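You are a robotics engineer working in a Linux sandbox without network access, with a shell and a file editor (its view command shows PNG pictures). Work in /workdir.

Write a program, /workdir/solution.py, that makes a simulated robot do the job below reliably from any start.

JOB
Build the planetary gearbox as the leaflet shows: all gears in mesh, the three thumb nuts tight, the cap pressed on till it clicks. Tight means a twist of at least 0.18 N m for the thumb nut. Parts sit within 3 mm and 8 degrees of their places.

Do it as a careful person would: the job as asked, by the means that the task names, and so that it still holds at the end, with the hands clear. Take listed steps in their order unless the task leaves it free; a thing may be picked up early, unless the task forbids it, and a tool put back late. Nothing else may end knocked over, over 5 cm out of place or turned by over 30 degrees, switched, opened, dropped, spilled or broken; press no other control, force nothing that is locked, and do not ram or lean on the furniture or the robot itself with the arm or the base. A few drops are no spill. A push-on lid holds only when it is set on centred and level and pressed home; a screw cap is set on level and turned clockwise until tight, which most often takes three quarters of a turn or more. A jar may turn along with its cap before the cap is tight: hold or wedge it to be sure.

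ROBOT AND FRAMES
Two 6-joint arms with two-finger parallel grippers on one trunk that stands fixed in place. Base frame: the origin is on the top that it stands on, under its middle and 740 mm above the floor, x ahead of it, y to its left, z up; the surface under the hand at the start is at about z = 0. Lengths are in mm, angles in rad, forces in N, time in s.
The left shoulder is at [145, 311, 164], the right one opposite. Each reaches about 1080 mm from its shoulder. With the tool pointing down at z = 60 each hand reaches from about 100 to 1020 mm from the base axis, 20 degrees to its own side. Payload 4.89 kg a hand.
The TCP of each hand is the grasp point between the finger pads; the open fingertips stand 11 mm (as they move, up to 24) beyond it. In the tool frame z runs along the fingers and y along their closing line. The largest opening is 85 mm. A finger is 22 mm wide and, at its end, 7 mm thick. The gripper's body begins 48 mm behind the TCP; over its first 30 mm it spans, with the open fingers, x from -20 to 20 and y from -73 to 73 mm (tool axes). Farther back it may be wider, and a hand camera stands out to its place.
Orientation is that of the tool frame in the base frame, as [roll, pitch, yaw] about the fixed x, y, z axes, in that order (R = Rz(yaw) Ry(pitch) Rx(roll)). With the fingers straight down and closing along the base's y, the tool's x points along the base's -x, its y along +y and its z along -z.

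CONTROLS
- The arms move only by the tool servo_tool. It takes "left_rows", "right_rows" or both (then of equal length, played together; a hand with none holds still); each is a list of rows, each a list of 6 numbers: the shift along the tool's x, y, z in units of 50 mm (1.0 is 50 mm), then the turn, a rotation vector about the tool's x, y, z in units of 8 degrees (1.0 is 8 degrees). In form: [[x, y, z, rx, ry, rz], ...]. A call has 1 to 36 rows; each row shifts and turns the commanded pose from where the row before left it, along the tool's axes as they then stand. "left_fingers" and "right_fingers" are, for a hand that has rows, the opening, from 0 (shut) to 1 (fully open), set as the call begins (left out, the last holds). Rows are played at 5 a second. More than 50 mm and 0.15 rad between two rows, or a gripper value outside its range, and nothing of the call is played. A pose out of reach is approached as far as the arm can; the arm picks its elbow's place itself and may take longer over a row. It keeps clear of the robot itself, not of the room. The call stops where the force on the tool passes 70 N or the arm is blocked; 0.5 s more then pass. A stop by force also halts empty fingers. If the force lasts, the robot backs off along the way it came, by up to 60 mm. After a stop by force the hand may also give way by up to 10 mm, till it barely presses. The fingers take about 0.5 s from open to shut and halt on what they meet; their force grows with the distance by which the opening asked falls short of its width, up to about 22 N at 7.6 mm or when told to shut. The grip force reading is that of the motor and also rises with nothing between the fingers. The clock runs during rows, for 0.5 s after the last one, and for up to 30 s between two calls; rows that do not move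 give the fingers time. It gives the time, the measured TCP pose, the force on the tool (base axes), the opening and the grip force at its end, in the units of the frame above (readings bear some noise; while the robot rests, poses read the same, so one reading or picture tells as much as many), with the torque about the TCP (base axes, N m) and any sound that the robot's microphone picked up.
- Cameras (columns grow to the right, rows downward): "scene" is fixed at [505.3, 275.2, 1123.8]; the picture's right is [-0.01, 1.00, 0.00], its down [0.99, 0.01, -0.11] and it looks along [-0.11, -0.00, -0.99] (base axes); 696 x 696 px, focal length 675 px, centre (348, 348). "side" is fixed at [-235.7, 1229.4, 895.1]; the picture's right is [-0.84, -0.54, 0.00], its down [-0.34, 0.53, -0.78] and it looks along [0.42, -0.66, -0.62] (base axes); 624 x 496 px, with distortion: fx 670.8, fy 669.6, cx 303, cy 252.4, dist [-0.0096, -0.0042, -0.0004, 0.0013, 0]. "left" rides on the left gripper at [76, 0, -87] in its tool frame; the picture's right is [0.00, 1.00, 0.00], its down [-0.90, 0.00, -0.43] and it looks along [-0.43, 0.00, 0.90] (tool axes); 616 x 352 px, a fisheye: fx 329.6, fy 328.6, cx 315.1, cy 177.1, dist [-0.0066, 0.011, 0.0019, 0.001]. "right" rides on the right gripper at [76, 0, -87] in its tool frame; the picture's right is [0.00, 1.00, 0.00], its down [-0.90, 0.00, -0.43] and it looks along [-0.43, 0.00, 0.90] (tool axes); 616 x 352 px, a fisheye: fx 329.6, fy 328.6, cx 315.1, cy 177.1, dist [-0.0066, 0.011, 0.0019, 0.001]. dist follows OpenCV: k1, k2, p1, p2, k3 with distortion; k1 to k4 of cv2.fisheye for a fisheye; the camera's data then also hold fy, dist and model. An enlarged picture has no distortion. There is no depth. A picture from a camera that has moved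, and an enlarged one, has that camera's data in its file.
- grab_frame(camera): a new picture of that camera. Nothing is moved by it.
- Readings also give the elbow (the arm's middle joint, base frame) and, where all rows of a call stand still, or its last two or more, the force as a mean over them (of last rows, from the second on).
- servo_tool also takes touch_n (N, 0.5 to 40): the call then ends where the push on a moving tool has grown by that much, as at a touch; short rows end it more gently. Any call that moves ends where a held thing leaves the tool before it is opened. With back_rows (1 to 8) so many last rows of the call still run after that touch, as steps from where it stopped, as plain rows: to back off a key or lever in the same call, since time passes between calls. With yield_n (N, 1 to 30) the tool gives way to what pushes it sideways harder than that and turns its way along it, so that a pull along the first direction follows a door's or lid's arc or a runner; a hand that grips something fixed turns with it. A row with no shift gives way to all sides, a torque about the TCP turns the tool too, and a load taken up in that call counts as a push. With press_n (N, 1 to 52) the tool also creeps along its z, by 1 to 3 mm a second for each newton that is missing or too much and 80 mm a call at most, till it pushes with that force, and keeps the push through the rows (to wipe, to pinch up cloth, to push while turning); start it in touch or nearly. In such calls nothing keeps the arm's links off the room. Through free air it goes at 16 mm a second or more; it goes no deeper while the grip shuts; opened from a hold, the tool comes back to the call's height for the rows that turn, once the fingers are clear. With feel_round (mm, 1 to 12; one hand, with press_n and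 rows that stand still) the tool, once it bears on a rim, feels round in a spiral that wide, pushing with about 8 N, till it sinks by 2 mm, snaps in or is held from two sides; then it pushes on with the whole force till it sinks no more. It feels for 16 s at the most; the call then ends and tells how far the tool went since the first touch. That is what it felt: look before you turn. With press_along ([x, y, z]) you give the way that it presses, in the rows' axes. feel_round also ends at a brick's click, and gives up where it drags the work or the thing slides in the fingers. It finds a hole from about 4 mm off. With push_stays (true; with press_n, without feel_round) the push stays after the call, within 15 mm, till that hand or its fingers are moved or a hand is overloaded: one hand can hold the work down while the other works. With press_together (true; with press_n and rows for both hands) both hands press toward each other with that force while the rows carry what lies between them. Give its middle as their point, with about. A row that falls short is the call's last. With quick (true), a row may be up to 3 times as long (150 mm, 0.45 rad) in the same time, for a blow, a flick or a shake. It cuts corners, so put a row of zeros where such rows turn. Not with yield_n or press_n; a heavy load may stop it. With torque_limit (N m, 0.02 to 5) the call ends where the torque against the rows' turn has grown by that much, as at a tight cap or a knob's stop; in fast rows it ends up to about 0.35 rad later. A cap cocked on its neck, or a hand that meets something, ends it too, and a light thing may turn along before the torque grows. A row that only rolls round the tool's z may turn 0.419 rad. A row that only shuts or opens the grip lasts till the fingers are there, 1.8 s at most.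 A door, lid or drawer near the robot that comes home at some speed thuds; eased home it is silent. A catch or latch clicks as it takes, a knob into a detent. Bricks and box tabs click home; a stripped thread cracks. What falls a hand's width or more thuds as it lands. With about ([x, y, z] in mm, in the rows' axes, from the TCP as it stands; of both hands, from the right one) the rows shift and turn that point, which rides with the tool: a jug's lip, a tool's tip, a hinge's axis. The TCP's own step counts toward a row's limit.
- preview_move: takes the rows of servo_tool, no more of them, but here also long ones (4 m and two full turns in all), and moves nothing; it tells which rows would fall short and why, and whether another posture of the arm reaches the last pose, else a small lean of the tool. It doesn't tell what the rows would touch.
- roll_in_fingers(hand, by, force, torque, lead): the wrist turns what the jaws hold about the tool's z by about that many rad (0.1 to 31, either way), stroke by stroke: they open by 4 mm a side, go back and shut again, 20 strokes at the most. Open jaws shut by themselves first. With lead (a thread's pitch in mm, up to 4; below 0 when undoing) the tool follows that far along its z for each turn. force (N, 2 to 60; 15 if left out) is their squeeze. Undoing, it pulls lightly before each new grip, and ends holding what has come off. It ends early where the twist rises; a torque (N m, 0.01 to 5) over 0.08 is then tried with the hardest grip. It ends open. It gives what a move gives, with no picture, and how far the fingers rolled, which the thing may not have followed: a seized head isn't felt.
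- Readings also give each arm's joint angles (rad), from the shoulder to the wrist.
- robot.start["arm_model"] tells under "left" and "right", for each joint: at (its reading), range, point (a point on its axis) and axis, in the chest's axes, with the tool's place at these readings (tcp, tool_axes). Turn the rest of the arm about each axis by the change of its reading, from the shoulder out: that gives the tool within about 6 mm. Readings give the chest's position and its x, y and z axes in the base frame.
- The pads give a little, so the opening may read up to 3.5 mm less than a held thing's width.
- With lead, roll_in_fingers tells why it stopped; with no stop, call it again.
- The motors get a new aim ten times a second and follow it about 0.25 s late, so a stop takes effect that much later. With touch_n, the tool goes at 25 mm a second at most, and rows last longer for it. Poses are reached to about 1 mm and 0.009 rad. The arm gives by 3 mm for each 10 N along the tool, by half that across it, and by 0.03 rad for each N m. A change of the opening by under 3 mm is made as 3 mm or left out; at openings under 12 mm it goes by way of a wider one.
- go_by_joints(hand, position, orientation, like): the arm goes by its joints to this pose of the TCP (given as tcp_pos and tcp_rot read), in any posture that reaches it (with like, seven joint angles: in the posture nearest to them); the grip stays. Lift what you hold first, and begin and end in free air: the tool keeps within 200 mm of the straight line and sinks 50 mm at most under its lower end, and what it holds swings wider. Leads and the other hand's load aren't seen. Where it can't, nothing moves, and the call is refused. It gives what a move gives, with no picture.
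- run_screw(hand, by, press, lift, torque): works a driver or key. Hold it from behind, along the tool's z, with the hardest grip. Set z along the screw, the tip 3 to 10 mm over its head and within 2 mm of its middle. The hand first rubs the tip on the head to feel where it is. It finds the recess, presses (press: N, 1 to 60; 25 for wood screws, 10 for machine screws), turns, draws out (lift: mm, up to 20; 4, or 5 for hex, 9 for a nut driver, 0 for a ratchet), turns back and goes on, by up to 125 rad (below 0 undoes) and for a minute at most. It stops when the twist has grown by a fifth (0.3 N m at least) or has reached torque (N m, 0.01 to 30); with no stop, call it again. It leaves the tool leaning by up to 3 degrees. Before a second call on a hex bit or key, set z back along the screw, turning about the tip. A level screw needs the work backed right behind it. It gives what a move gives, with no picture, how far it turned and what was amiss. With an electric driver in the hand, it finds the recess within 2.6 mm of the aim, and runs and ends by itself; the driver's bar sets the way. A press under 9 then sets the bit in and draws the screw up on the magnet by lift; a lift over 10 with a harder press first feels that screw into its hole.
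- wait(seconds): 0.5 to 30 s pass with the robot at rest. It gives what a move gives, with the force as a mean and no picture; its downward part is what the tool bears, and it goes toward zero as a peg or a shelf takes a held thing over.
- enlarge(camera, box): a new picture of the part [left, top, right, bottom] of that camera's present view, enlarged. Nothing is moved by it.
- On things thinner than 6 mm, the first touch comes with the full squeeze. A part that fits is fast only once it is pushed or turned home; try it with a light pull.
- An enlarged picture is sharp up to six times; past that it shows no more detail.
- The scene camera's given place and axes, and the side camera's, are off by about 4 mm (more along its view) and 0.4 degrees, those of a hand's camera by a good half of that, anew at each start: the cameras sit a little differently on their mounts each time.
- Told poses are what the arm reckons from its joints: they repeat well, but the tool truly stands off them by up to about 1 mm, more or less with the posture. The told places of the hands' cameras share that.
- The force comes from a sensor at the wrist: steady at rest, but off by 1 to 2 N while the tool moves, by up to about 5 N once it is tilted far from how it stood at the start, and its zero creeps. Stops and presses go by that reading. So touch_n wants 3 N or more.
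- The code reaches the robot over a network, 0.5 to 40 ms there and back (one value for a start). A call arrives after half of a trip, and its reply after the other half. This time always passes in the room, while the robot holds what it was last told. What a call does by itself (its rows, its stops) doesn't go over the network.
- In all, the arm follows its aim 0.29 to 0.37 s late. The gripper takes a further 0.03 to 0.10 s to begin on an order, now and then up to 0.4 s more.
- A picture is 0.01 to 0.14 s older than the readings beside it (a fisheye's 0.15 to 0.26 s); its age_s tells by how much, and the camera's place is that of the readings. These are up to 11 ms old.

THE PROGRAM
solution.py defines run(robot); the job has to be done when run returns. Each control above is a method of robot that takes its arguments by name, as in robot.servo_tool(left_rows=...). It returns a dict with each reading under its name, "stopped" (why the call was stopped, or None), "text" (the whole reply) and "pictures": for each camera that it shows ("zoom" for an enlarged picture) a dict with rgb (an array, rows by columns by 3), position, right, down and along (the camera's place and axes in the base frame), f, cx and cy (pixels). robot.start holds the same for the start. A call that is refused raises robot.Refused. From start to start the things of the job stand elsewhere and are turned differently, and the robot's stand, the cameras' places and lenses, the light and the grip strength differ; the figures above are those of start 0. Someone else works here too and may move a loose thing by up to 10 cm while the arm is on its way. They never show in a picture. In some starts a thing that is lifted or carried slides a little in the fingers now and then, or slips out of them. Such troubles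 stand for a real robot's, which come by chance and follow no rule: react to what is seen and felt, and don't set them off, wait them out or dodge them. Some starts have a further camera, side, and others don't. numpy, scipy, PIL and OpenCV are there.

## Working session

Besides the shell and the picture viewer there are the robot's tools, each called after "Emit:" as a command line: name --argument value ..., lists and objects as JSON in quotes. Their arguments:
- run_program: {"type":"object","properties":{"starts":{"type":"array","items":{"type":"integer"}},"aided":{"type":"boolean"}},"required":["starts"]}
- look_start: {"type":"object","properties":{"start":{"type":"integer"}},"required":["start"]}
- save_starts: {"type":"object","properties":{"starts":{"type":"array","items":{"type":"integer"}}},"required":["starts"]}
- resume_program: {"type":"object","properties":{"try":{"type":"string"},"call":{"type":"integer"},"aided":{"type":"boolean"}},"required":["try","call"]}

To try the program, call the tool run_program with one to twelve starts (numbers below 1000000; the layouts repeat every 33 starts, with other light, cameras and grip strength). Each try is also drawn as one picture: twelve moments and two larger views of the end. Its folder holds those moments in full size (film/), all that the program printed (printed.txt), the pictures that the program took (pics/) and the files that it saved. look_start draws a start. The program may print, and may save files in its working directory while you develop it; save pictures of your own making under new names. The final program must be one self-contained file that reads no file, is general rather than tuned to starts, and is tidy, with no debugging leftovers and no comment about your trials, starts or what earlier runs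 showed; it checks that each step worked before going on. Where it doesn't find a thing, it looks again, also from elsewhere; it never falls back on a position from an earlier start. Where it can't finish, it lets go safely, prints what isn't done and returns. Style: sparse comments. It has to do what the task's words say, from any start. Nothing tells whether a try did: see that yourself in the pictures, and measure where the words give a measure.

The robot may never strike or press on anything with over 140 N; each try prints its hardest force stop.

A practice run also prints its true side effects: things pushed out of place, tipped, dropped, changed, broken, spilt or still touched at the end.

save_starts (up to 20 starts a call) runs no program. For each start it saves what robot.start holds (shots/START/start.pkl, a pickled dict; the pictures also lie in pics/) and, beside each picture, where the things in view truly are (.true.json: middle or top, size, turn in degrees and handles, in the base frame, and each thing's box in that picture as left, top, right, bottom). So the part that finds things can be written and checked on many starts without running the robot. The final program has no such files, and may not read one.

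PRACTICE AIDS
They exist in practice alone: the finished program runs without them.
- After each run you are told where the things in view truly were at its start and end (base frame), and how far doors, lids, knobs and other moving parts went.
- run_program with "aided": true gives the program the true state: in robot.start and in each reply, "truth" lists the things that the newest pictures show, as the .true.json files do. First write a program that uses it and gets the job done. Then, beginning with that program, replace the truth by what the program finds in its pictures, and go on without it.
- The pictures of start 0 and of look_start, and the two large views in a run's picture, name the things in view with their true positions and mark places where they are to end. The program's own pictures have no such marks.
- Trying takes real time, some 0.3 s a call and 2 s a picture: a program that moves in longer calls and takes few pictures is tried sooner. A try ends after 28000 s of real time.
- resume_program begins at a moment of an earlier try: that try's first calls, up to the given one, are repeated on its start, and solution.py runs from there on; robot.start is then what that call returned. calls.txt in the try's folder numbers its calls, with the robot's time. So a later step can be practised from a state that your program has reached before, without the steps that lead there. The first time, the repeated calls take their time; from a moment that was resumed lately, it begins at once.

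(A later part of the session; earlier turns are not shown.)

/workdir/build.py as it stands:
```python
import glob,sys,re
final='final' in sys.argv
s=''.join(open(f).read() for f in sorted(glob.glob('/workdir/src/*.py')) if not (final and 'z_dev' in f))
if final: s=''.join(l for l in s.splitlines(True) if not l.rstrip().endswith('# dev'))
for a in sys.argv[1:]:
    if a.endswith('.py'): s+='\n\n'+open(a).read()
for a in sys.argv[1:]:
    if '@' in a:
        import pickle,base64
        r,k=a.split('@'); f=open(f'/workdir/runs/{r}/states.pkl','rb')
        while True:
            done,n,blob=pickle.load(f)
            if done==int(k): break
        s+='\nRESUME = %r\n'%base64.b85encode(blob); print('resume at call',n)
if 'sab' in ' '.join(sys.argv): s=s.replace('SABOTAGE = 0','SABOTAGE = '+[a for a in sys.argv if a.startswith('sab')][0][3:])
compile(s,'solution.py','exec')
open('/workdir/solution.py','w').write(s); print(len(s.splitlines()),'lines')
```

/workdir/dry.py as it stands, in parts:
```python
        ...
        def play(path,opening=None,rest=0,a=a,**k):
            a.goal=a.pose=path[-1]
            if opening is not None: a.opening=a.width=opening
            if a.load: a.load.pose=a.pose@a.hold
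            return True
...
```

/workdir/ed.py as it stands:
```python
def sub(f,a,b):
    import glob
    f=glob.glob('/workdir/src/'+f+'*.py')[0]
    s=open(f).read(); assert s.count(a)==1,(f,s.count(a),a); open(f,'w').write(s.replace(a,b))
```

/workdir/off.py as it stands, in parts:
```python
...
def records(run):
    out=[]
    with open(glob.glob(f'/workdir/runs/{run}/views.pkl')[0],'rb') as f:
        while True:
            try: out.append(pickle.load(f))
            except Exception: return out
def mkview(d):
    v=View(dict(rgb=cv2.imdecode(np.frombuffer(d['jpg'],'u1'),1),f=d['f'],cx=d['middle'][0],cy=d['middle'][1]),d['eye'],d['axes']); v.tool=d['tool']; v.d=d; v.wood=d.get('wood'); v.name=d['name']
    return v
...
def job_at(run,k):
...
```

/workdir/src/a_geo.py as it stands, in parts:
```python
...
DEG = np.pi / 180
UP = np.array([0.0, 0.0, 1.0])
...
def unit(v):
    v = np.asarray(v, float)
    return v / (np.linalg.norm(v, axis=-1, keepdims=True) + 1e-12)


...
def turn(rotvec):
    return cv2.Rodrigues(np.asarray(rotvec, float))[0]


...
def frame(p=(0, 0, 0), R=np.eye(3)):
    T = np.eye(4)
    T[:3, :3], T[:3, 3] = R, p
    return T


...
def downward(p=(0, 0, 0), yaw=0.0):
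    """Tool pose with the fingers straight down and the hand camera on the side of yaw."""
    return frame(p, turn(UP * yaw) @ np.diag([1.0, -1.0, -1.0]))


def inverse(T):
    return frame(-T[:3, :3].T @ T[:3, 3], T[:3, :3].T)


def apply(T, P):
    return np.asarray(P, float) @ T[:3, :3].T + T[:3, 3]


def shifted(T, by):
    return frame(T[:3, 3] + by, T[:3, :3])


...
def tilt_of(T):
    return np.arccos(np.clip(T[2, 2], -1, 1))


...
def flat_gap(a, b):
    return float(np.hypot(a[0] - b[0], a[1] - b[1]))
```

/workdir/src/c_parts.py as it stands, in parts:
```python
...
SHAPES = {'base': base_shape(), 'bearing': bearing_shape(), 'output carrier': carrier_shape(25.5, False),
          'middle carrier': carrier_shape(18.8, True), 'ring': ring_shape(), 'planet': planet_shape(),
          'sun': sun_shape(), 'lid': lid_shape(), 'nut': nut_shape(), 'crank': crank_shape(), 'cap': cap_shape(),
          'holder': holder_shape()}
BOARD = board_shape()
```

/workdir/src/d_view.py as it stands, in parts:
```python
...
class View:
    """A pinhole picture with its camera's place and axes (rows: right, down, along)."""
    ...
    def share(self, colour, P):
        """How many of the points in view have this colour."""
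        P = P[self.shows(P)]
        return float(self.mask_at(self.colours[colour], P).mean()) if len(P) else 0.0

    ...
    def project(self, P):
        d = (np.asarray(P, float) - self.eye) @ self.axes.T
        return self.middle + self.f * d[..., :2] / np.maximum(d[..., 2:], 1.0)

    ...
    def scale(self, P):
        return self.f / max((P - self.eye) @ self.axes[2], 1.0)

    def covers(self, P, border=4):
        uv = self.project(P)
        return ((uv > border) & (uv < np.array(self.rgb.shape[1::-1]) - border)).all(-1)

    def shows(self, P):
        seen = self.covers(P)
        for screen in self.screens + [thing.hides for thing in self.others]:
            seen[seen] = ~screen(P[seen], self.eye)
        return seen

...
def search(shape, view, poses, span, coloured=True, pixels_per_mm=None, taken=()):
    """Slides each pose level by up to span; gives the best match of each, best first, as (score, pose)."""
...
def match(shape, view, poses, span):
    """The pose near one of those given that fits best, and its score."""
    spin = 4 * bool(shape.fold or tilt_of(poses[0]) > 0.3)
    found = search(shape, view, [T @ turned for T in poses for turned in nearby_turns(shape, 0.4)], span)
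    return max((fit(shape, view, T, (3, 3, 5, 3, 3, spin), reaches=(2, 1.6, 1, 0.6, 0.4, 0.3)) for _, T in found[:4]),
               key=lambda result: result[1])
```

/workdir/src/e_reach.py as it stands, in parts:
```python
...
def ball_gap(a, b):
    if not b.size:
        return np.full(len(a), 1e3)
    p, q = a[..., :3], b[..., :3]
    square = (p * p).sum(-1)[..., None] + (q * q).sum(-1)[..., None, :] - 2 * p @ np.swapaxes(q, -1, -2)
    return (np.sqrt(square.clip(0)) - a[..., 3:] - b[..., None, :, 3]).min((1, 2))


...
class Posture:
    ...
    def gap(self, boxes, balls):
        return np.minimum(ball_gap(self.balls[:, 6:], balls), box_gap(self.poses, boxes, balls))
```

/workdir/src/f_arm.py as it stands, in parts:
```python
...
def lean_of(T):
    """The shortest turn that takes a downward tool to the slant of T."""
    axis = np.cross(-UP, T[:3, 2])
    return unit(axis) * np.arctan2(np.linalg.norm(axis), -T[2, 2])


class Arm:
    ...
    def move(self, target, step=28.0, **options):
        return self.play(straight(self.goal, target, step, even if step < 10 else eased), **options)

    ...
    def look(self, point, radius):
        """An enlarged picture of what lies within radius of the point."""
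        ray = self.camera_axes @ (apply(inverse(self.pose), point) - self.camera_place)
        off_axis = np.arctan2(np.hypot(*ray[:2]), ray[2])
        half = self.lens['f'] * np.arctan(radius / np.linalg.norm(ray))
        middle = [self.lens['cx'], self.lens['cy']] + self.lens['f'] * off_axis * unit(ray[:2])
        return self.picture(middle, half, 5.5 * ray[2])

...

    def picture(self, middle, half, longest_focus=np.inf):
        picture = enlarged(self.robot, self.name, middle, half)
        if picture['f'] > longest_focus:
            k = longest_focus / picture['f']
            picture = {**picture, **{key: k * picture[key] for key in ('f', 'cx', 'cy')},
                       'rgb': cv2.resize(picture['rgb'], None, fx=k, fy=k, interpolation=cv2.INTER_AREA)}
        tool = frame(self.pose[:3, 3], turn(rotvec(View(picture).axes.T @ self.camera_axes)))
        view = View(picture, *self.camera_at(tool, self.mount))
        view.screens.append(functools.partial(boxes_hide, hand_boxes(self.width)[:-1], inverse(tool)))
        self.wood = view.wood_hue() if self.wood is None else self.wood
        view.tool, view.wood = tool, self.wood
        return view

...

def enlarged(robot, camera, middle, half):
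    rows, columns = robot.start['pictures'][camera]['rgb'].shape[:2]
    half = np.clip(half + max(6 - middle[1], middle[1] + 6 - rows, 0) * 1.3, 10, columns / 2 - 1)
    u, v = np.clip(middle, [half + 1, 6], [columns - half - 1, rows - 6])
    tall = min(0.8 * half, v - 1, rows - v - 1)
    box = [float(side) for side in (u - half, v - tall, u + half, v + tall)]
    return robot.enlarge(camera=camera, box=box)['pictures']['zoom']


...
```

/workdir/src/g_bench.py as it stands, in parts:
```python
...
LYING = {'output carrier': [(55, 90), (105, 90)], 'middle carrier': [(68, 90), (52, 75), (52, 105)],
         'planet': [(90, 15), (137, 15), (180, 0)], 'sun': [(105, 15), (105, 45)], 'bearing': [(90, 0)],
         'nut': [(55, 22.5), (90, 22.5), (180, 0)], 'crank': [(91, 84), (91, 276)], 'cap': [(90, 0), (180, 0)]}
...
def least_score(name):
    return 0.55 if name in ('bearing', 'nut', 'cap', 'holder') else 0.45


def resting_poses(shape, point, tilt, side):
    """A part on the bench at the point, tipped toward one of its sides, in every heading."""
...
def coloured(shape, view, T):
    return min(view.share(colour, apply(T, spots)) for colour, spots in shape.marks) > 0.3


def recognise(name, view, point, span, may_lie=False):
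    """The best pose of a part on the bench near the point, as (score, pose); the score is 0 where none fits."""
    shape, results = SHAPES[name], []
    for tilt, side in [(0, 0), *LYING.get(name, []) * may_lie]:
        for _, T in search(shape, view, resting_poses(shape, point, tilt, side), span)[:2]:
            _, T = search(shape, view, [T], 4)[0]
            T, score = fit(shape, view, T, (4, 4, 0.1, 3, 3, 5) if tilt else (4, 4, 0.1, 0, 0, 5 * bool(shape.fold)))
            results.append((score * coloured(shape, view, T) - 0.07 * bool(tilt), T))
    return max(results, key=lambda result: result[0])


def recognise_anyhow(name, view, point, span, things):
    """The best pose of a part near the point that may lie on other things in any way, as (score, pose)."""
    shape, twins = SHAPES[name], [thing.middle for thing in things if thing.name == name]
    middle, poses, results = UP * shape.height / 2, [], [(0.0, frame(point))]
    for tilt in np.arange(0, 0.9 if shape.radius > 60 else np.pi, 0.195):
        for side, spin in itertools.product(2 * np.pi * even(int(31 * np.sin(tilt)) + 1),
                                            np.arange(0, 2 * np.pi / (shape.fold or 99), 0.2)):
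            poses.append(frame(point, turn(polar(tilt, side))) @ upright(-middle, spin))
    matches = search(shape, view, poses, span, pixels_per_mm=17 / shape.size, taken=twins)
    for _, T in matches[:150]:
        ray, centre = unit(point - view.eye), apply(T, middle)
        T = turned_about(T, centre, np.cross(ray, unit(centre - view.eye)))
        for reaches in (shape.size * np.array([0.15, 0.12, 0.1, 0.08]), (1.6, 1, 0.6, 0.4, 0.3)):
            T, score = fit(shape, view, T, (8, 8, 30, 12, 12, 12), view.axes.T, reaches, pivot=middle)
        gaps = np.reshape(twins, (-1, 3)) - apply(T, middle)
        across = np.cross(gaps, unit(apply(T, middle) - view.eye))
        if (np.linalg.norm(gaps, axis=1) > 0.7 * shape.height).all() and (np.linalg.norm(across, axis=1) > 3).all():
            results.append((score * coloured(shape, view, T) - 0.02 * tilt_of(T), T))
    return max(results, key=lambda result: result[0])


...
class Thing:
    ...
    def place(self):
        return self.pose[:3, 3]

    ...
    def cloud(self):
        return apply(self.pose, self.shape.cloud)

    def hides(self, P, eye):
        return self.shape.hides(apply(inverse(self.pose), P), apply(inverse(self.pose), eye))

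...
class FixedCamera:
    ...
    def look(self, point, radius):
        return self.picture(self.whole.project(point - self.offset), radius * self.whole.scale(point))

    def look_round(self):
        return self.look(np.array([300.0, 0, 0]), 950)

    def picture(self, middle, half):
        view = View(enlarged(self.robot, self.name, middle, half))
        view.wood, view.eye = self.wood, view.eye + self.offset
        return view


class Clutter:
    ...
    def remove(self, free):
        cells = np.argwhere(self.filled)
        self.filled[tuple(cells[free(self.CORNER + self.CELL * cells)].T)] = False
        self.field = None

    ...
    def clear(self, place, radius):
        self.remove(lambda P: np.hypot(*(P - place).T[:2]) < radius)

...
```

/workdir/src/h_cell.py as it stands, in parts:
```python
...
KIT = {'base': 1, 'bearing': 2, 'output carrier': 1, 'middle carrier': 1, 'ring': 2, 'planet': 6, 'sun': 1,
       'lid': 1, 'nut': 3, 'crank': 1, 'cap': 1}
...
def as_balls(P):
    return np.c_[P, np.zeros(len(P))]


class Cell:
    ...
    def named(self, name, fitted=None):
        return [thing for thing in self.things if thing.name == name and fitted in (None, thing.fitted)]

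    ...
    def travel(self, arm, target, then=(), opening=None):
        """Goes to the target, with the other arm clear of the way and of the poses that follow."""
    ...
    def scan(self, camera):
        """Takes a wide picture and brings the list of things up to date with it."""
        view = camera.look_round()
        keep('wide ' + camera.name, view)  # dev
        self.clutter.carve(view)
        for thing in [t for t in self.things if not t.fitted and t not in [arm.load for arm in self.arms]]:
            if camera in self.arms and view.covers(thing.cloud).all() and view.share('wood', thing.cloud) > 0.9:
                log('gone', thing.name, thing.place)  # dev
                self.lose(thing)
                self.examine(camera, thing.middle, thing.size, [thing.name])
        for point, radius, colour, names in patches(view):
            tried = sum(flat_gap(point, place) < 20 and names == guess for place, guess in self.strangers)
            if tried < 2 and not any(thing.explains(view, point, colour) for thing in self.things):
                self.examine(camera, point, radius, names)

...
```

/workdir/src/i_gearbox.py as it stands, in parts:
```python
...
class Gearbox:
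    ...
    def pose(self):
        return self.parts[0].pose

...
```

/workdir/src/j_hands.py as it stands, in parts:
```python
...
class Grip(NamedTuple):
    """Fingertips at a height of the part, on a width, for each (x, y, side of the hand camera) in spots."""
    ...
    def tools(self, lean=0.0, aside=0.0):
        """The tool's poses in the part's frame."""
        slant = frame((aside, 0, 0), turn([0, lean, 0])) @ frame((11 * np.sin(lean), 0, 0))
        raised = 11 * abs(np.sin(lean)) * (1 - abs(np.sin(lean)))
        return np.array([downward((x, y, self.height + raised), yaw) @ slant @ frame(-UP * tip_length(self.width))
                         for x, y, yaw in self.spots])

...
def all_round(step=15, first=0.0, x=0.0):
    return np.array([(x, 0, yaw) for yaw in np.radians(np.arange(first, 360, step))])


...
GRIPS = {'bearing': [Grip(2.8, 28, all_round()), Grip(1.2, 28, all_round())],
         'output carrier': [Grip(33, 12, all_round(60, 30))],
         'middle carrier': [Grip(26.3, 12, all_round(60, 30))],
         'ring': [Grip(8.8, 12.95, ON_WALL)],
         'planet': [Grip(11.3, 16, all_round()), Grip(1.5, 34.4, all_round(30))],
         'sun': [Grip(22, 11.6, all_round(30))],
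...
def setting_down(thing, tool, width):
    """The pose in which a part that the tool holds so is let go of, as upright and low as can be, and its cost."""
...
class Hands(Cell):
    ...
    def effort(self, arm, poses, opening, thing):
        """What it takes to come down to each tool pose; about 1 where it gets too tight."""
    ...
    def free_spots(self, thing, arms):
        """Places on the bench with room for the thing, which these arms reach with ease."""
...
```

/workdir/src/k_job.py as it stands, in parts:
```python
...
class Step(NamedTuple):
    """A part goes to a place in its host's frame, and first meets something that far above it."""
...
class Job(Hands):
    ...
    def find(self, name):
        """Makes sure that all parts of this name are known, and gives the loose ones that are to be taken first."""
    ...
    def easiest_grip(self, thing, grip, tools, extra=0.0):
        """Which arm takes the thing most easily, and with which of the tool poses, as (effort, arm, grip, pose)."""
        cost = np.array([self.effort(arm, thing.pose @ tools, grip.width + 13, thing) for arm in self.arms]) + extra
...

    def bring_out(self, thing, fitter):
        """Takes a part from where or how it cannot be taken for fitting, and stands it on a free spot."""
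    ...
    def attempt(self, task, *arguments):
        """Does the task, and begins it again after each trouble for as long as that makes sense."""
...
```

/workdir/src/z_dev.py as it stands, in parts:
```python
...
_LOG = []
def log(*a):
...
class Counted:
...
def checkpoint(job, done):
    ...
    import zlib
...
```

View /workdir/view/m.png

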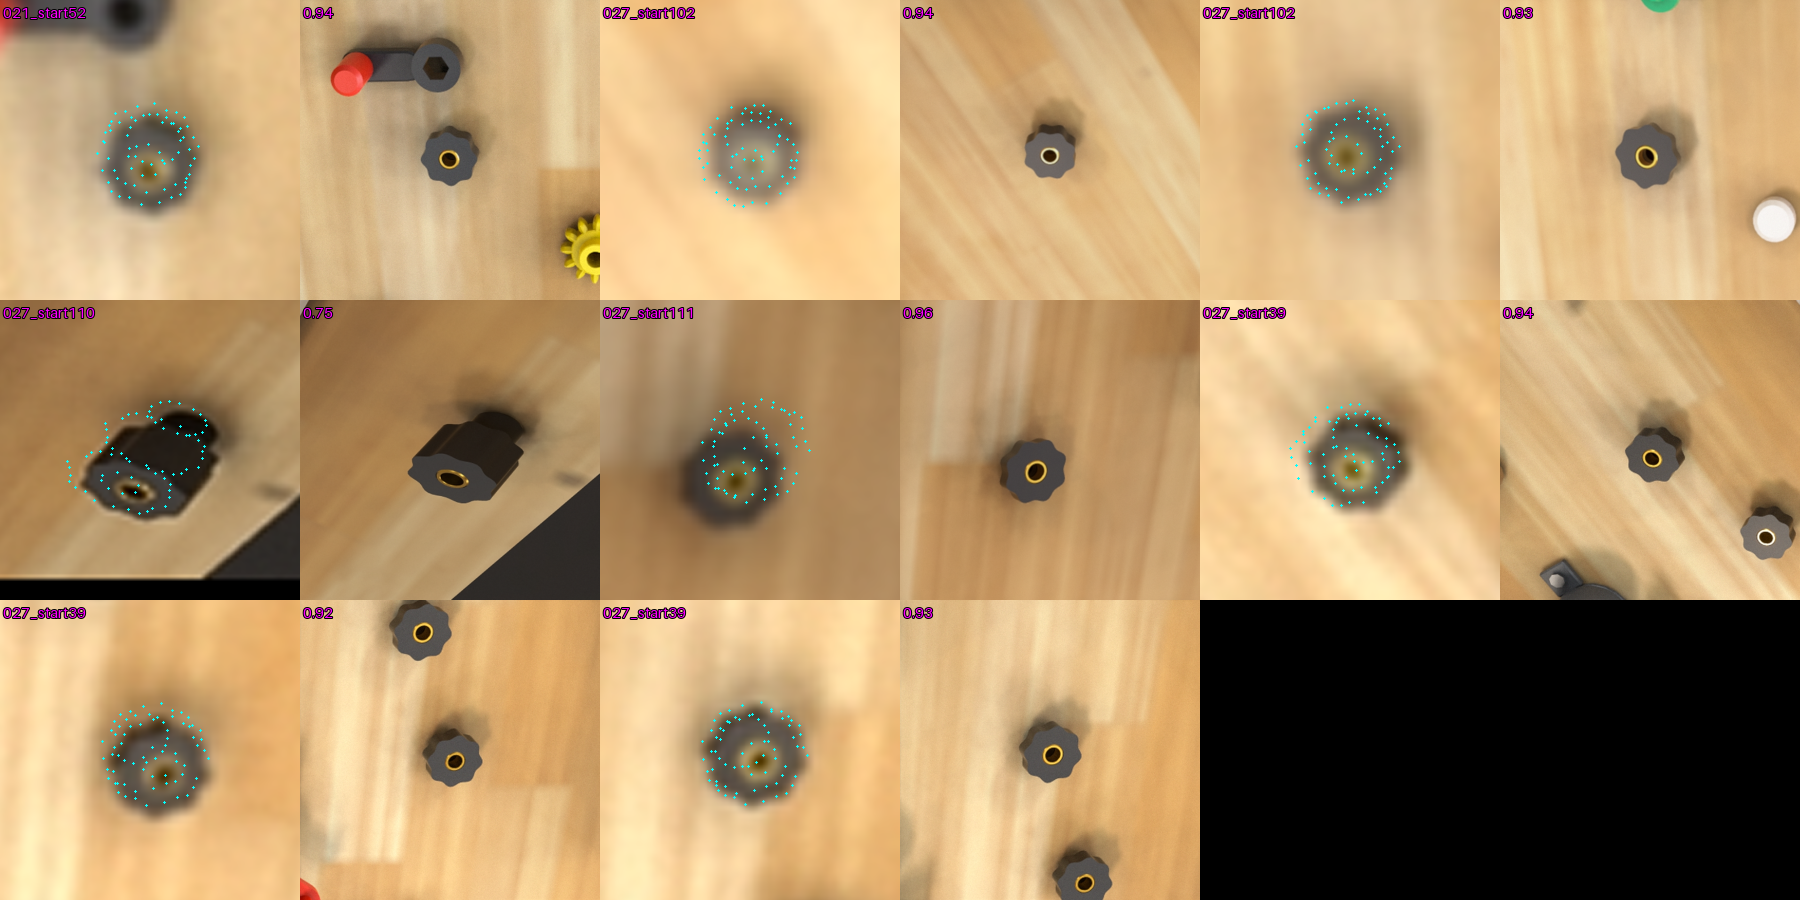

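```bash
cd /workdir && cat > /tmp/e2.py <<'EOF'
from ed import sub
sub('h_', '''            if camera in self.arms and view.covers(thing.cloud).all() and view.share('wood', thing.cloud) > 0.9:
''', '''            bare = view.share('wood', thing.cloud) - view.share('grey', thing.cloud)
            if camera in self.arms and min(view.shows(thing.cloud).mean(), bare) > 0.9:
''')
sub('g_', '''            results.append((score * coloured(shape, view, T) - 0.07 * bool(tilt), T))
    return max(results, key=lambda result: result[0])
''', '''            results.append((score * coloured(shape, view, T), T))
    return max(results, key=lambda result: result[0] - 0.07 * (tilt_of(result[1]) > 0.3))


def plausible(part, view, things):
    """Whether a part can lie so: in sight, on the bench or on other things, and not where its twin is."""
    gaps = np.reshape([thing.middle for thing in things if thing.name == part.name], (-1, 3)) - part.middle
    across = np.cross(gaps, unit(part.middle - view.eye))
    if (np.linalg.norm(gaps, axis=1) < 0.7 * part.shape.height).any() or (np.linalg.norm(across, axis=1) < 3).any():
        return False
    edges, lowest = apply(part.pose, view.edges(part.shape, part.pose)[0]), part.cloud[:, 2].min()
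    hidden = np.any([thing.hides(edges + 4 * UP, view.eye) for thing in things], 0)
    nearest = min(ball_gap(as_balls(part.cloud)[None], as_balls(thing.cloud))[0] for thing in things)
    return hidden.mean() < 0.5 and lowest > -8 and min(lowest - BOARD.height, nearest) < 9
''')
sub('g_', '''    middle, poses, results = UP * shape.height / 2, [], [(0.0, frame(point))]
''', '''    middle, poses, best = UP * shape.height / 2, [], (0.0, frame(point))
''')
sub('g_', '''        gaps = np.reshape(twins, (-1, 3)) - apply(T, middle)
        across = np.cross(gaps, unit(apply(T, middle) - view.eye))
        if (np.linalg.norm(gaps, axis=1) > 0.7 * shape.height).all() and (np.linalg.norm(across, axis=1) > 3).all():
            results.append((score * coloured(shape, view, T) - 0.02 * tilt_of(T), T))
    return max(results, key=lambda result: result[0])
''', '''        score = score * coloured(shape, view, T) - 0.02 * tilt_of(T)
        if score > best[0] and plausible(Thing(name, T), view, things):
            best = score, T
    return best
''')
sub('f_', '''        picture = enlarged(self.robot, self.name, middle, half)
        if picture['f'] > longest_focus:
            k = longest_focus / picture['f']
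            picture = {**picture, **{key: k * picture[key] for key in ('f', 'cx', 'cy')},
                       'rgb': cv2.resize(picture['rgb'], None, fx=k, fy=k, interpolation=cv2.INTER_AREA)}
''', '''        picture = enlarged(self.robot, self.name, middle, half, depth)
''')
sub('f_', "def picture(self, middle, half, longest_focus=np.inf):", "def picture(self, middle, half, depth=np.inf):")
sub('f_', "self.picture(middle, half, 5.5 * ray[2])", "self.picture(middle, half, ray[2])")
sub('f_', '''def enlarged(robot, camera, middle, half):
''', '''def enlarged(robot, camera, middle, half, depth):
    """A picture of a square of the camera's view, with at most 5.5 pixels to the mm at that depth."""
''')
sub('f_', '''    return robot.enlarge(camera=camera, box=box)['pictures']['zoom']
''', '''    picture = robot.enlarge(camera=camera, box=box)['pictures']['zoom']
    k = min(1.0, 5.5 * depth / picture['f'])
    return {**picture, **{key: k * picture[key] for key in ('f', 'cx', 'cy')},
            'rgb': cv2.resize(picture['rgb'], None, fx=k, fy=k, interpolation=cv2.INTER_AREA)}
''')
sub('g_', '''        return self.picture(self.whole.project(point - self.offset), radius * self.whole.scale(point))

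    def look_round(self):
        return self.look(np.array([300.0, 0, 0]), 950)

    def picture(self, middle, half):
        view = View(enlarged(self.robot, self.name, middle, half))
        view.wood, view.eye = self.wood, view.eye + self.offset
        return view
''', '''        middle, scale = self.whole.project(point - self.offset), self.whole.scale(point)
        view = View(enlarged(self.robot, self.name, middle, radius * scale, self.whole.f / scale))
        view.wood, view.eye = self.wood, view.eye + self.offset
        return view

    def look_round(self):
        return self.look(np.array([300.0, 0, 0]), 950)
''')
EOF
cp -r src /tmp/src_before; PYTHONPATH=. python3 /tmp/e2.py
cat > t_rum.py <<'EOF'
from off import *
import re,sys
fs=sorted(glob.glob('runs/02[5-7]_*/log.txt'))[int(sys.argv[1])::2]
for f in fs:
    run=f.split('/')[1]; L=[l for l in open(f) if re.match(r' *\d+ rummage',l)]
    if not L: continue
    R={d['n']:d for d in records(run)}; k=0
    for l in L:
        n=int(l.split()[2]); d=R[n]; sc=float(re.search(r' (-?\d\.\d+) \[',l)[1])
        if sc<least_score(d['kind']) or 'things' not in d: continue
        th=[Thing(*t) for t in d['things']]; p=Thing(d['kind'],d['pose']); v=mkview(d)
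        edges = apply(p.pose, v.edges(p.shape, p.pose)[0])
        hid=np.any([t.hides(edges + 4 * UP, v.eye) for t in th], 0).mean()
        near=min(ball_gap(as_balls(p.cloud)[None], as_balls(t.cloud))[0] for t in th)
        print(run,n,d['kind'],sc,p.place.round(),round(tilt_of(p.pose)/DEG),'ok' if plausible(p,v,th) else 'REJECT','hid',round(hid,2),'low',round(p.cloud[:,2].min()),'near',round(near,1))
EOF
python3 t_rum.py 0 > /tmp/a.txt & python3 t_rum.py 1 > /tmp/b.txt; wait; cat /tmp/a.txt /tmp/b.txt | sort | awk '{c[$1]++; if (c[$1]<=5 || /REJECT/) print}'
```

```text
025_start34 162 planet 0.66 [312.   7.   8.] 31 ok hid 0.01 low 1 near 2.1
025_start34 182 planet 0.59 [306.  54.  62.] 88 ok hid 0.0 low 46 near 2.5
025_start34 191 planet 0.58 [306.  54.  62.] 88 ok hid 0.0 low 45 near 2.2
025_start34 199 planet 0.6 [306.  54.  60.] 87 ok hid 0.0 low 43 near 1.7
025_start34 208 planet 0.58 [306.  54.  63.] 88 ok hid 0.0 low 46 near 2.5
025_start35 122 ring 0.72 [271.   7.  26.] 30 ok hid 0.0 low -1 near 0.8
025_start35 140 planet 0.75 [350.  67.  47.] 18 ok hid 0.0 low 43 near 0.4
025_start35 277 planet 0.49 [561.  18.  11.] 59 ok hid 0.0 low -2 near 57.4
025_start35 360 nut 0.89 [305. 134.   7.] 10 ok hid 0.08 low 5 near 6.0
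025_start35 372 nut 0.94 [278.  96. 100.] 10 ok hid 0.01 low 98 near 1.1
025_start35 61 bearing 0.9 [303.  87.  17.] 167 REJECT hid 1.0 low 7 near 5.7
025_start35 66 bearing 0.9 [303.  87.  14.] 164 REJECT hid 1.0 low 2 near 6.0
025_start35 72 bearing 0.89 [303.  87.  13.] 164 REJECT hid 1.0 low 2 near 6.2
025_start35 76 bearing 0.89 [304.  87.  14.] 164 REJECT hid 1.0 low 2 near 5.9
025_start35 82 bearing 0.9 [303.  87.  14.] 164 REJECT hid 1.0 low 2 near 5.9
025_start35 86 bearing 0.9 [303.  87.  13.] 165 REJECT hid 1.0 low 2 near 6.2
025_start36 100 output carrier 0.93 [410.  -9.  77.] 175 ok hid 0.0 low 28 near 0.4
025_start36 104 output carrier 0.93 [410.  -9.  77.] 175 ok hid 0.0 low 28 near 0.4
025_start36 108 output carrier 0.93 [410.  -9.  77.] 175 ok hid 0.0 low 28 near 0.5
025_start36 112 output carrier 0.93 [410.  -9.  77.] 175 ok hid 0.0 low 28 near 0.7
025_start36 116 output carrier 0.93 [410.  -9.  77.] 175 ok hid 0.0 low 28 near 0.7
025_start38 145 middle carrier 0.83 [266.  49.  52.] 1 ok hid 0.0 low 52 near 0.8
025_start40 118 planet 0.77 [378.  46.  56.] 169 REJECT hid 0.52 low 37 near 0.5
025_start40 125 planet 0.67 [339.  11.  54.] 173 REJECT hid 0.68 low 36 near 0.7
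025_start40 132 planet 0.76 [378.  46.  57.] 170 REJECT hid 0.47 low 38 near 0.6
025_start40 138 planet 0.76 [377.  46.  58.] 169 REJECT hid 0.43 low 39 near 0.6
025_start40 144 planet 0.74 [378.  46.  55.] 167 REJECT hid 0.56 low 37 near 0.7
025_start40 150 planet 0.77 [378.  46.  56.] 169 REJECT hid 0.53 low 37 near 0.5
025_start40 157 planet 0.76 [378.  46.  56.] 168 REJECT hid 0.53 low 37 near 0.5
025_start40 163 planet 0.77 [378.  46.  56.] 169 REJECT hid 0.56 low 37 near 0.6
025_start40 169 planet 0.77 [378.  46.  57.] 170 REJECT hid 0.52 low 38 near 0.6
025_start40 175 planet 0.77 [377.  46.  57.] 169 REJECT hid 0.47 low 39 near 0.7
025_start40 181 planet 0.76 [378.  46.  56.] 168 REJECT hid 0.54 low 37 near 0.6
025_start42 165 sun 0.53 [345. 193.  84.] 59 ok hid 0.01 low 72 near 1.5
025_start45 172 lid 0.65 [237. 178.  88.] 1 ok hid 0.12 low 87 near 0.2
025_start45 191 bearing 0.86 [241. 183.  65.] 161 REJECT hid 1.0 low 53 near 0.4
025_start45 197 bearing 0.86 [239. 181.  75.] 161 REJECT hid 1.0 low 63 near 0.7
025_start45 203 bearing 0.85 [240. 181.  74.] 159 REJECT hid 1.0 low 62 near 0.5
025_start45 208 bearing 0.87 [239. 181.  75.] 158 REJECT hid 1.0 low 62 near 0.3
025_start45 215 bearing 0.87 [239. 181.  75.] 160 REJECT hid 1.0 low 63 near 1.0
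025_start45 221 bearing 0.86 [239. 181.  75.] 159 REJECT hid 1.0 low 63 near 0.5
025_start45 226 bearing 0.86 [239. 184.  60.] 140 REJECT hid 1.0 low 45 near 0.5
025_start45 231 bearing 0.87 [239. 181.  75.] 160 REJECT hid 1.0 low 63 near 0.5
025_start45 240 bearing 0.86 [239. 181.  75.] 161 REJECT hid 1.0 low 63 near 0.4
025_start45 247 bearing 0.87 [239. 181.  75.] 157 REJECT hid 1.0 low 62 near 0.8
025_start46 149 planet 0.75 [289.  46.  73.] 0 ok hid 0.01 low 73 near 0.2
025_start46 250 cap 0.84 [298.  23.  99.] 5 ok hid 0.0 low 98 near 3.3
025_start48 131 planet 0.53 [251. 177.  56.] 56 ok hid 0.03 low 44 near 1.8
025_start48 137 planet 0.55 [251. 177.  57.] 57 ok hid 0.03 low 45 near 2.1
025_start48 143 planet 0.55 [251. 177.  58.] 58 ok hid 0.03 low 45 near 2.2
025_start48 149 planet 0.54 [251. 177.  58.] 57 ok hid 0.03 low 46 near 2.2
025_start48 156 planet 0.55 [251. 177.  58.] 57 ok hid 0.03 low 45 near 2.1
025_start49 155 planet 0.6 [277. -24.  67.] 85 ok hid 0.0 low 52 near 1.7
025_start49 165 planet 0.59 [277. -24.  67.] 85 ok hid 0.0 low 52 near 1.9
025_start49 173 planet 0.61 [277. -24.  68.] 85 ok hid 0.0 low 52 near 2.6
025_start49 181 planet 0.57 [276. -24.  67.] 85 ok hid 0.0 low 51 near 2.9
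025_start49 190 planet 0.58 [277. -24.  67.] 85 ok hid 0.0 low 51 near 3.2
025_start50 112 planet 0.57 [127.  76.   8.] 50 ok hid 0.0 low -3 near 20.0
025_start50 151 middle carrier 0.49 [146. 157.  30.] 97 ok hid 0.08 low -2 near 12.6
025_start50 191 planet 0.62 [170. 104.  57.] 159 REJECT hid 0.86 low 38 near 0.1
025_start50 196 planet 0.57 [177.  66.  59.] 86 ok hid 0.01 low 43 near 2.7
025_start50 201 planet 0.58 [177.  66.  59.] 86 ok hid 0.01 low 42 near 2.6
025_start50 206 planet 0.62 [171. 103.  59.] 156 REJECT hid 0.82 low 40 near 0.4
025_start50 219 planet 0.61 [170. 104.  56.] 159 REJECT hid 0.86 low 37 near 0.6
027_start38 237 nut 0.57 [305. -68.  86.] 97 REJECT hid 0.0 low 71 near 40.3
027_start38 258 nut 0.56 [306. -68.  85.] 97 REJECT hid 0.0 low 70 near 39.5
027_start38 267 nut 0.75 [267.  45.  90.] 171 REJECT hid 1.0 low 72 near 1.0
027_start38 273 nut 0.75 [267.  44.  90.] 173 REJECT hid 1.0 low 71 near 1.4
027_start38 280 nut 0.74 [267.  45.  89.] 171 REJECT hid 1.0 low 70 near 1.2
027_start38 287 nut 0.75 [267.  45.  91.] 171 REJECT hid 1.0 low 72 near 0.9
027_start38 293 nut 0.75 [267.  44.  88.] 171 REJECT hid 1.0 low 70 near 2.0
```

```bash
cd /workdir && cat > t_right.py <<'EOF'
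from off import *
import off,sys
rng=np.random.default_rng(int(sys.argv[1]))
j=job_at(['027_start38','027_start110'][int(sys.argv[1])%2],3); off.log=lambda *a:None
for name,atts in LYING.items():
    for tilt,side in atts:
        out=[]; t0=time.time()
        for k in range(5):
            while True:
                p=np.r_[j.gearbox.pose[:2,3]+rng.uniform(-230,230,2),0]
                if p[0]>150 and all(flat_gap(p,t.place)>(107 if t.fitted else t.size)+SHAPES[name].size for t in j.things) and j.clutter.gap(p[None])[0]>30: break
            P=resting_poses(SHAPES[name],p,tilt,side); th=Thing(name,P[rng.integers(len(P))]); j.things.append(th)
            def pick(arm,thing,grip,tool):
                T,c=setting_down(thing,tool,grip.width)
                out.append(f'[w{grip.width:.0f} pick{np.linalg.norm(lean_of(thing.pose@tool))/DEG:.0f} rel{np.linalg.norm(lean_of(tool))/DEG:.0f} tilt{tilt_of(T)/DEG:.0f} fall{apply(T,thing.shape.points)[:,2].min():.0f}]')
            j.pick=pick; j.put_down=lambda *a:None
            try: j.bring_out(th,j.arms[0]); j.things.remove(th)
            except Trouble: out.append('NONE')
        print(name,tilt,side,' '.join(out),f'{(time.time()-t0)/5:.1f}s',flush=True)
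EOF
python3 t_right.py 0 > /tmp/a.txt 2>&1 & python3 t_right.py 1 > /tmp/b.txt 2>&1; wait; cat /tmp/a.txt /tmp/b.txt
```

```text
output carrier 55 90 [w12 pick55 rel0 tilt0 fall0] [w12 pick39 rel16 tilt0 fall0] [w12 pick55 rel0 tilt0 fall0] [w12 pick55 rel0 tilt0 fall0] [w12 pick39 rel16 tilt0 fall0] 0.1s
output carrier 105 90 [w12 pick45 rel60 tilt15 fall0] [w12 pick45 rel60 tilt15 fall0] [w12 pick57 rel48 tilt0 fall0] [w12 pick45 rel60 tilt15 fall0] [w12 pick30 rel75 tilt30 fall0] 0.1s
middle carrier 68 90 [w12 pick7 rel75 tilt30 fall0] [w12 pick52 rel16 tilt0 fall0] [w12 pick52 rel16 tilt0 fall0] [w12 pick52 rel16 tilt0 fall0] [w12 pick20 rel48 tilt0 fall0] 0.1s
middle carrier 52 75 [w12 pick52 rel0 tilt0 fall0] [w12 pick52 rel0 tilt0 fall0] [w12 pick22 rel32 tilt0 fall0] [w12 pick52 rel0 tilt0 fall0] [w12 pick37 rel16 tilt0 fall0] 0.1s
middle carrier 52 105 [w12 pick52 rel0 tilt0 fall0] [w12 pick37 rel16 tilt0 fall0] [w12 pick37 rel16 tilt0 fall0] [w12 pick37 rel16 tilt0 fall0] [w12 pick37 rel16 tilt0 fall0] 0.1s
planet 90 15 [w16 pick0 rel90 tilt45 fall0] [w16 pick42 rel48 tilt0 fall0] [w16 pick42 rel48 tilt0 fall0] [w16 pick42 rel48 tilt0 fall0] [w16 pick0 rel90 tilt45 fall0] 0.4s
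planet 137 15 [w34 pick49 rel90 tilt45 fall0] [w34 pick49 rel90 tilt45 fall0] [w34 pick49 rel90 tilt45 fall0] [w34 pick21 rel120 tilt75 fall0] [w34 pick49 rel90 tilt45 fall0] 0.3s
planet 180 0 [w34 pick45 rel135 tilt90 fall0] [w34 pick45 rel135 tilt90 fall0] [w34 pick45 rel135 tilt90 fall0] [w34 pick45 rel135 tilt90 fall0] [w34 pick45 rel135 tilt90 fall0] 0.5s
sun 105 15 [w12 pick14 rel105 tilt60 fall0] [w12 pick14 rel105 tilt60 fall0] [w12 pick14 rel105 tilt60 fall0] [w12 pick21 rel90 tilt45 fall0] NONE 0.1s
sun 105 45 [w12 pick14 rel105 tilt60 fall0] [w12 pick14 rel105 tilt60 fall0] [w12 pick14 rel105 tilt60 fall0] [w12 pick14 rel105 tilt60 fall0] [w12 pick14 rel105 tilt60 fall0] 0.1s
bearing 90 0 [w28 pick15 rel75 tilt30 fall0] [w28 pick30 rel60 tilt15 fall2] [w28 pick42 rel48 tilt0 fall1] [w28 pick42 rel48 tilt0 fall1] [w28 pick42 rel48 tilt0 fall1] 0.7s
nut 55 22.5 [w24 pick23 rel32 tilt0 fall0] [w24 pick40 rel15 tilt0 fall0] [w24 pick40 rel15 tilt0 fall0] [w24 pick40 rel15 tilt0 fall0] [w24 pick40 rel15 tilt0 fall0] 0.2s
nut 90 22.5 [w24 pick30 rel60 tilt15 fall0] [w24 pick30 rel60 tilt15 fall3] [w24 pick45 rel45 tilt0 fall0] [w24 pick45 rel45 tilt0 fall0] [w24 pick15 rel105 tilt60 fall3] 0.2s
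nut 180 0 [w24 pick45 rel135 tilt90 fall4] [w24 pick45 rel135 tilt90 fall4] [w24 pick45 rel135 tilt90 fall4] [w24 pick45 rel135 tilt90 fall4] [w24 pick45 rel135 tilt90 fall4] 0.4s
crank 91 84 [w14 pick6 rel90 tilt45 fall0] [w14 pick6 rel90 tilt45 fall0] [w14 pick6 rel90 tilt45 fall0] [w14 pick6 rel90 tilt45 fall0] [w14 pick6 rel90 tilt45 fall0] 0.3s
crank 91 276 [w14 pick9 rel90 tilt45 fall0] [w14 pick6 rel90 tilt45 fall0] [w14 pick61 rel30 tilt0 fall0] [w14 pick6 rel90 tilt45 fall0] [w14 pick6 rel90 tilt45 fall0] 0.3s
cap 90 0 NONE [w18 pick0 rel90 tilt45 fall0] [w18 pick30 rel60 tilt15 fall3] [w18 pick30 rel60 tilt15 fall3] [w18 pick45 rel45 tilt0 fall8] 0.4s
cap 180 0 [w18 pick45 rel135 tilt90 fall7] [w18 pick45 rel135 tilt90 fall7] [w18 pick30 rel150 tilt105 fall4] [w18 pick45 rel135 tilt90 fall7] [w18 pick45 rel135 tilt90 fall7] 0.9s
output carrier 55 90 [w12 pick23 rel32 tilt0 fall0] [w12 pick7 rel48 tilt0 fall0] [w12 pick39 rel16 tilt0 fall0] [w12 pick55 rel0 tilt0 fall0] [w12 pick39 rel16 tilt0 fall0] 0.1s
output carrier 105 90 [w12 pick57 rel48 tilt0 fall0] [w12 pick45 rel60 tilt15 fall0] [w12 pick57 rel48 tilt0 fall0] [w12 pick45 rel60 tilt15 fall0] [w12 pick57 rel48 tilt0 fall0] 0.1s
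middle carrier 68 90 [w12 pick52 rel16 tilt0 fall0] [w12 pick52 rel16 tilt0 fall0] [w12 pick52 rel16 tilt0 fall0] [w12 pick20 rel48 tilt0 fall0] [w12 pick52 rel16 tilt0 fall0] 0.1s
middle carrier 52 75 [w12 pick52 rel0 tilt0 fall0] [w12 pick52 rel0 tilt0 fall0] [w12 pick22 rel32 tilt0 fall0] [w12 pick37 rel16 tilt0 fall0] [w12 pick52 rel0 tilt0 fall0] 0.1s
middle carrier 52 105 [w12 pick37 rel16 tilt0 fall0] [w12 pick37 rel16 tilt0 fall0] [w12 pick52 rel0 tilt0 fall0] [w12 pick52 rel0 tilt0 fall0] [w12 pick52 rel0 tilt0 fall0] 0.1s
planet 90 15 [w16 pick42 rel48 tilt0 fall0] [w16 pick30 rel60 tilt15 fall0] [w16 pick42 rel48 tilt0 fall0] [w16 pick30 rel60 tilt15 fall0] [w16 pick42 rel48 tilt0 fall0] 0.5s
planet 137 15 [w34 pick34 rel105 tilt60 fall0] [w34 pick34 rel105 tilt60 fall0] [w34 pick49 rel90 tilt45 fall0] [w34 pick49 rel90 tilt45 fall0] [w34 pick49 rel90 tilt45 fall2] 0.4s
planet 180 0 [w34 pick45 rel135 tilt90 fall0] [w34 pick45 rel135 tilt90 fall0] [w34 pick45 rel135 tilt90 fall0] [w34 pick45 rel135 tilt90 fall0] [w34 pick45 rel135 tilt90 fall0] 0.6s
sun 105 15 [w12 pick14 rel105 tilt60 fall0] [w12 pick14 rel105 tilt60 fall0] [w12 pick14 rel105 tilt60 fall0] [w12 pick14 rel105 tilt60 fall0] [w12 pick14 rel105 tilt60 fall0] 0.1s
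sun 105 45 [w12 pick14 rel105 tilt60 fall0] [w12 pick14 rel105 tilt60 fall0] [w12 pick14 rel105 tilt60 fall0] [w12 pick14 rel105 tilt60 fall0] [w12 pick14 rel105 tilt60 fall0] 0.1s
bearing 90 0 [w28 pick45 rel45 tilt0 fall11] [w28 pick15 rel75 tilt30 fall2] [w28 pick42 rel48 tilt0 fall1] [w28 pick42 rel48 tilt0 fall1] [w28 pick30 rel60 tilt15 fall5] 0.8s
nut 55 22.5 [w24 pick40 rel15 tilt0 fall0] [w24 pick40 rel15 tilt0 fall0] [w24 pick35 rel90 tilt45 fall0] [w24 pick39 rel16 tilt0 fall0] [w24 pick40 rel15 tilt0 fall0] 0.2s
nut 90 22.5 [w24 pick15 rel75 tilt30 fall0] [w24 pick45 rel45 tilt0 fall2] [w24 pick45 rel45 tilt0 fall0] [w24 pick45 rel45 tilt0 fall0] [w24 pick45 rel45 tilt0 fall0] 0.1s
nut 180 0 [w24 pick45 rel135 tilt90 fall4] [w24 pick45 rel135 tilt90 fall4] [w24 pick45 rel135 tilt90 fall4] [w24 pick45 rel135 tilt90 fall4] [w24 pick45 rel135 tilt90 fall4] 0.3s
crank 91 84 [w14 pick6 rel90 tilt45 fall0] [w14 pick61 rel30 tilt0 fall0] [w14 pick6 rel90 tilt45 fall0] [w14 pick6 rel90 tilt45 fall0] [w14 pick61 rel30 tilt0 fall0] 0.3s
crank 91 276 [w14 pick6 rel90 tilt45 fall0] [w14 pick6 rel90 tilt45 fall0] [w14 pick6 rel90 tilt45 fall0] [w14 pick61 rel30 tilt0 fall0] [w14 pick6 rel90 tilt45 fall0] 0.3s
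cap 90 0 [w18 pick45 rel45 tilt0 fall8] [w18 pick15 rel105 tilt60 fall0] [w18 pick30 rel60 tilt15 fall3] [w18 pick30 rel60 tilt15 fall8] [w18 pick15 rel105 tilt60 fall5] 0.3s
cap 180 0 [w18 pick45 rel135 tilt90 fall7] [w18 pick45 rel135 tilt90 fall7] [w18 pick45 rel135 tilt90 fall7] [w18 pick45 rel135 tilt90 fall7] [w18 pick45 rel135 tilt90 fall7] 0.8s
```

```bash
cd /workdir && cat > /tmp/e3.py <<'EOF'
from ed import sub
sub('j_', "'sun': [Grip(22, 11.6, all_round(30))],", "'sun': [Grip(22, 11.6, all_round(30)), Grip(11, 22.6, all_round(30)), Grip(1.5, 34.4, all_round(30))],")
EOF
PYTHONPATH=. python3 /tmp/e3.py; python3 t_right.py 2 2>&1 | grep -E "^sun" & python3 t_right.py 3 2>&1 | grep -E "^sun"; wait
cat > probe_f.py <<'EOF'
def run(robot):
    robot = Counted(robot)
    job = Job(robot); job.attempt(job.survey); job.attempt(job.prepare)
    rng = np.random.default_rng(int(abs(robot.start['left_tcp_pos'][0]) * 10))
    checkpoint(job, 0)
    names = list(rng.permutation(['nut', 'cap', 'planet', 'bearing', 'sun', 'crank', 'middle carrier', 'planet', 'nut']))
    for name in names:
        if time.time() - _LOG[1] > 1900: break
        name = str(name); step = Step(name, 'base', 120 * UP, 10)
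        def drop():
            grip = GRIPS[name][0]; thing = job.find(name)[0]
            cost, arm, _, tool = job.easiest_grip(thing, grip, grip.tools(32 * DEG))
            if cost > 1: cost, arm, _, tool = job.easiest_grip(thing, grip, grip.tools())
            if cost > 1: return None
            job.pick(arm, thing, grip, tool)
            spots, _ = job.free_spots(thing, [arm])
            poses = np.array([downward(s + UP * rng.uniform(70, 120), y) @ frame(R=turn([0, -rng.uniform(0.6, 0.9), 0])) for s in spots[:4] for y in np.arange(12) * 30 * DEG])
            job.travel(arm, poses[job.effort(arm, poses, 40, thing).argmin()])
            log('SABOTAGE', name, 'tilt', tilt_of(thing.pose) / DEG)
            arm.play([arm.goal], arm.gripped + 12, rest=3)
            arm.move(shifted(arm.goal, 25 * UP)); arm.play([arm.goal], 0, rest=3)
            return arm
        try:
            if not job.attempt(drop): continue
            job.attempt(job.recover, False)
            arm = job.attempt(job.fetch, step)
            log('RESULT ok', name, np.linalg.norm(lean_of(inverse(arm.hold))) / DEG)
            job.attempt(job.recover, True)
        except Hopeless as e:
            log('RESULT FAILED', name, e); KIT[name] = len(job.named(name)); job.last_seen.clear()
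            job.attempt(job.retire)
    job.attempt(job.retire)
EOF
python3 build.py probe_f.py; (OFFLINE=1 python3 dry.py 0 2 4 6 8 10 > /tmp/a.txt 2>&1 & OFFLINE=1 python3 dry.py 11 20 22 26 28 31 > /tmp/b.txt 2>&1; wait); cut -c1-420 /tmp/a.txt /tmp/b.txt
```

```text
sun 105 15 [w34 pick33 rel75 tilt30 fall0] [w34 pick33 rel75 tilt30 fall0] [w34 pick33 rel75 tilt30 fall0] [w34 pick33 rel75 tilt30 fall0] [w34 pick33 rel75 tilt30 fall0] 0.4s
sun 105 45 [w34 pick33 rel75 tilt30 fall0] [w34 pick33 rel75 tilt30 fall0] [w34 pick33 rel75 tilt30 fall0] [w34 pick33 rel75 tilt30 fall0] [w34 pick33 rel75 tilt30 fall0] 0.4s
sun 105 15 [w34 pick33 rel75 tilt30 fall0] [w34 pick33 rel75 tilt30 fall0] [w34 pick33 rel75 tilt30 fall0] [w34 pick33 rel75 tilt30 fall0] [w34 pick33 rel75 tilt30 fall0] 0.5s
sun 105 45 [w34 pick33 rel75 tilt30 fall0] [w34 pick33 rel75 tilt30 fall0] [w34 pick33 rel75 tilt30 fall0] [w34 pick33 rel75 tilt30 fall0] [w34 pick33 rel75 tilt30 fall0] 0.5s
2058 lines
0 13s 7:TROUBLE the right arm has no clear way | 7:bring out ring left 0.09 tilt 0.0 16.0 [-19. -45.  12.] | 7:travel left [213. 122. 110.] yaw -170.0 extra 0.26 66
2 12s 
4 15s 16:travel right [ 614. -210.   99.] yaw -142.83 extra 0.4 21 | 16:travel right [280. -33. 181.] yaw 110.71 extra 0.36 28 | 17:bring out crank left 0.38 tilt 0.0 16.0 [ 3. -0.  6.] | 17:park right 0.37 [ -38. -880.  390.]
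6 12s 18:bring out cap left 0.45 tilt 0.0 16.0 [0. 1. 5.]
8 14s 10:bring out planet right 0.2 tilt 0.0 32.0 [-5. -1. 17.] | 13:bring out bearing left 0.48 tilt 0.0 48.0 [-2.  6.  9.] | 17:bring out crank left 0.32 tilt 0.0 16.0 [37. -3. 15.]
10 10s 13:bring out bearing left 0.44 tilt 0.0 48.0 [-6. -2.  9.]
11 9s 7:park left 0.6 [251. 849. 390.] | 7:TROUBLE the left arm cannot make room | 10:bring out planet right 0.29 tilt 0.0 32.0 [-4.  3. 17.]
20 9s 17:bring out crank right 0.21 tilt 0.0 32.0 [ 5. -0.  9.]
22 14s 0:bring out bearing left 0.12 tilt 0.0 16.0 [1. 3. 5.] | 1:bring out output carrier right 0.3 tilt 54.13 32.0 [ 0.  5. 39.] | 9:park right 0.82 [   60. -1020.   390.] | 9:TROUBLE the right arm cannot make room | 9:park right 1.16 [   60. -1020.   390.] | 9:TROUBLE the right arm cannot make room | 9:park right 1.35 [ 580. -120.  390.] | 9:TROUBLE the right arm cannot make room | 9:park right 0.69 [ 158. -880.  
26 15s 9:bring out planet left 0.31 tilt 0.0 16.0 [-1. -3. 14.] | 10:bring out planet right 0.16 tilt 0.0 16.0 [-1.  3. 14.] | 15:park right 0.61 [-184. -968.  390.] | 15:TROUBLE the right arm cannot make room | 15:park right 0.69 [ 467. -185.  390.] | 15:TROUBLE the right arm cannot make room | 15:park right 0.63 [-184. -968.  390.] | 16:bring out nut right 0.08 tilt 0.0 16.0 [ 1.  3. 11.] | 17:bring out crank right
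28 11s 13:bring out bearing left 0.33 tilt 0.0 32.0 [1. 5. 8.] | 17:bring out crank right 0.11 tilt 0.0 0.0 [36.  0. 12.]
31 8s 
```

```bash
cd /workdir && grep -c FAILED /tmp/a.txt /tmp/b.txt; grep "^22" /tmp/b.txt | cut -c400-1400
```

```text
/tmp/a.txt:0
/tmp/b.txt:0
t 0.69 [ 158. -880.  390.] | 13:bring out bearing left 0.52 tilt 0.0 48.0 [ 5.  3. 11.]
```

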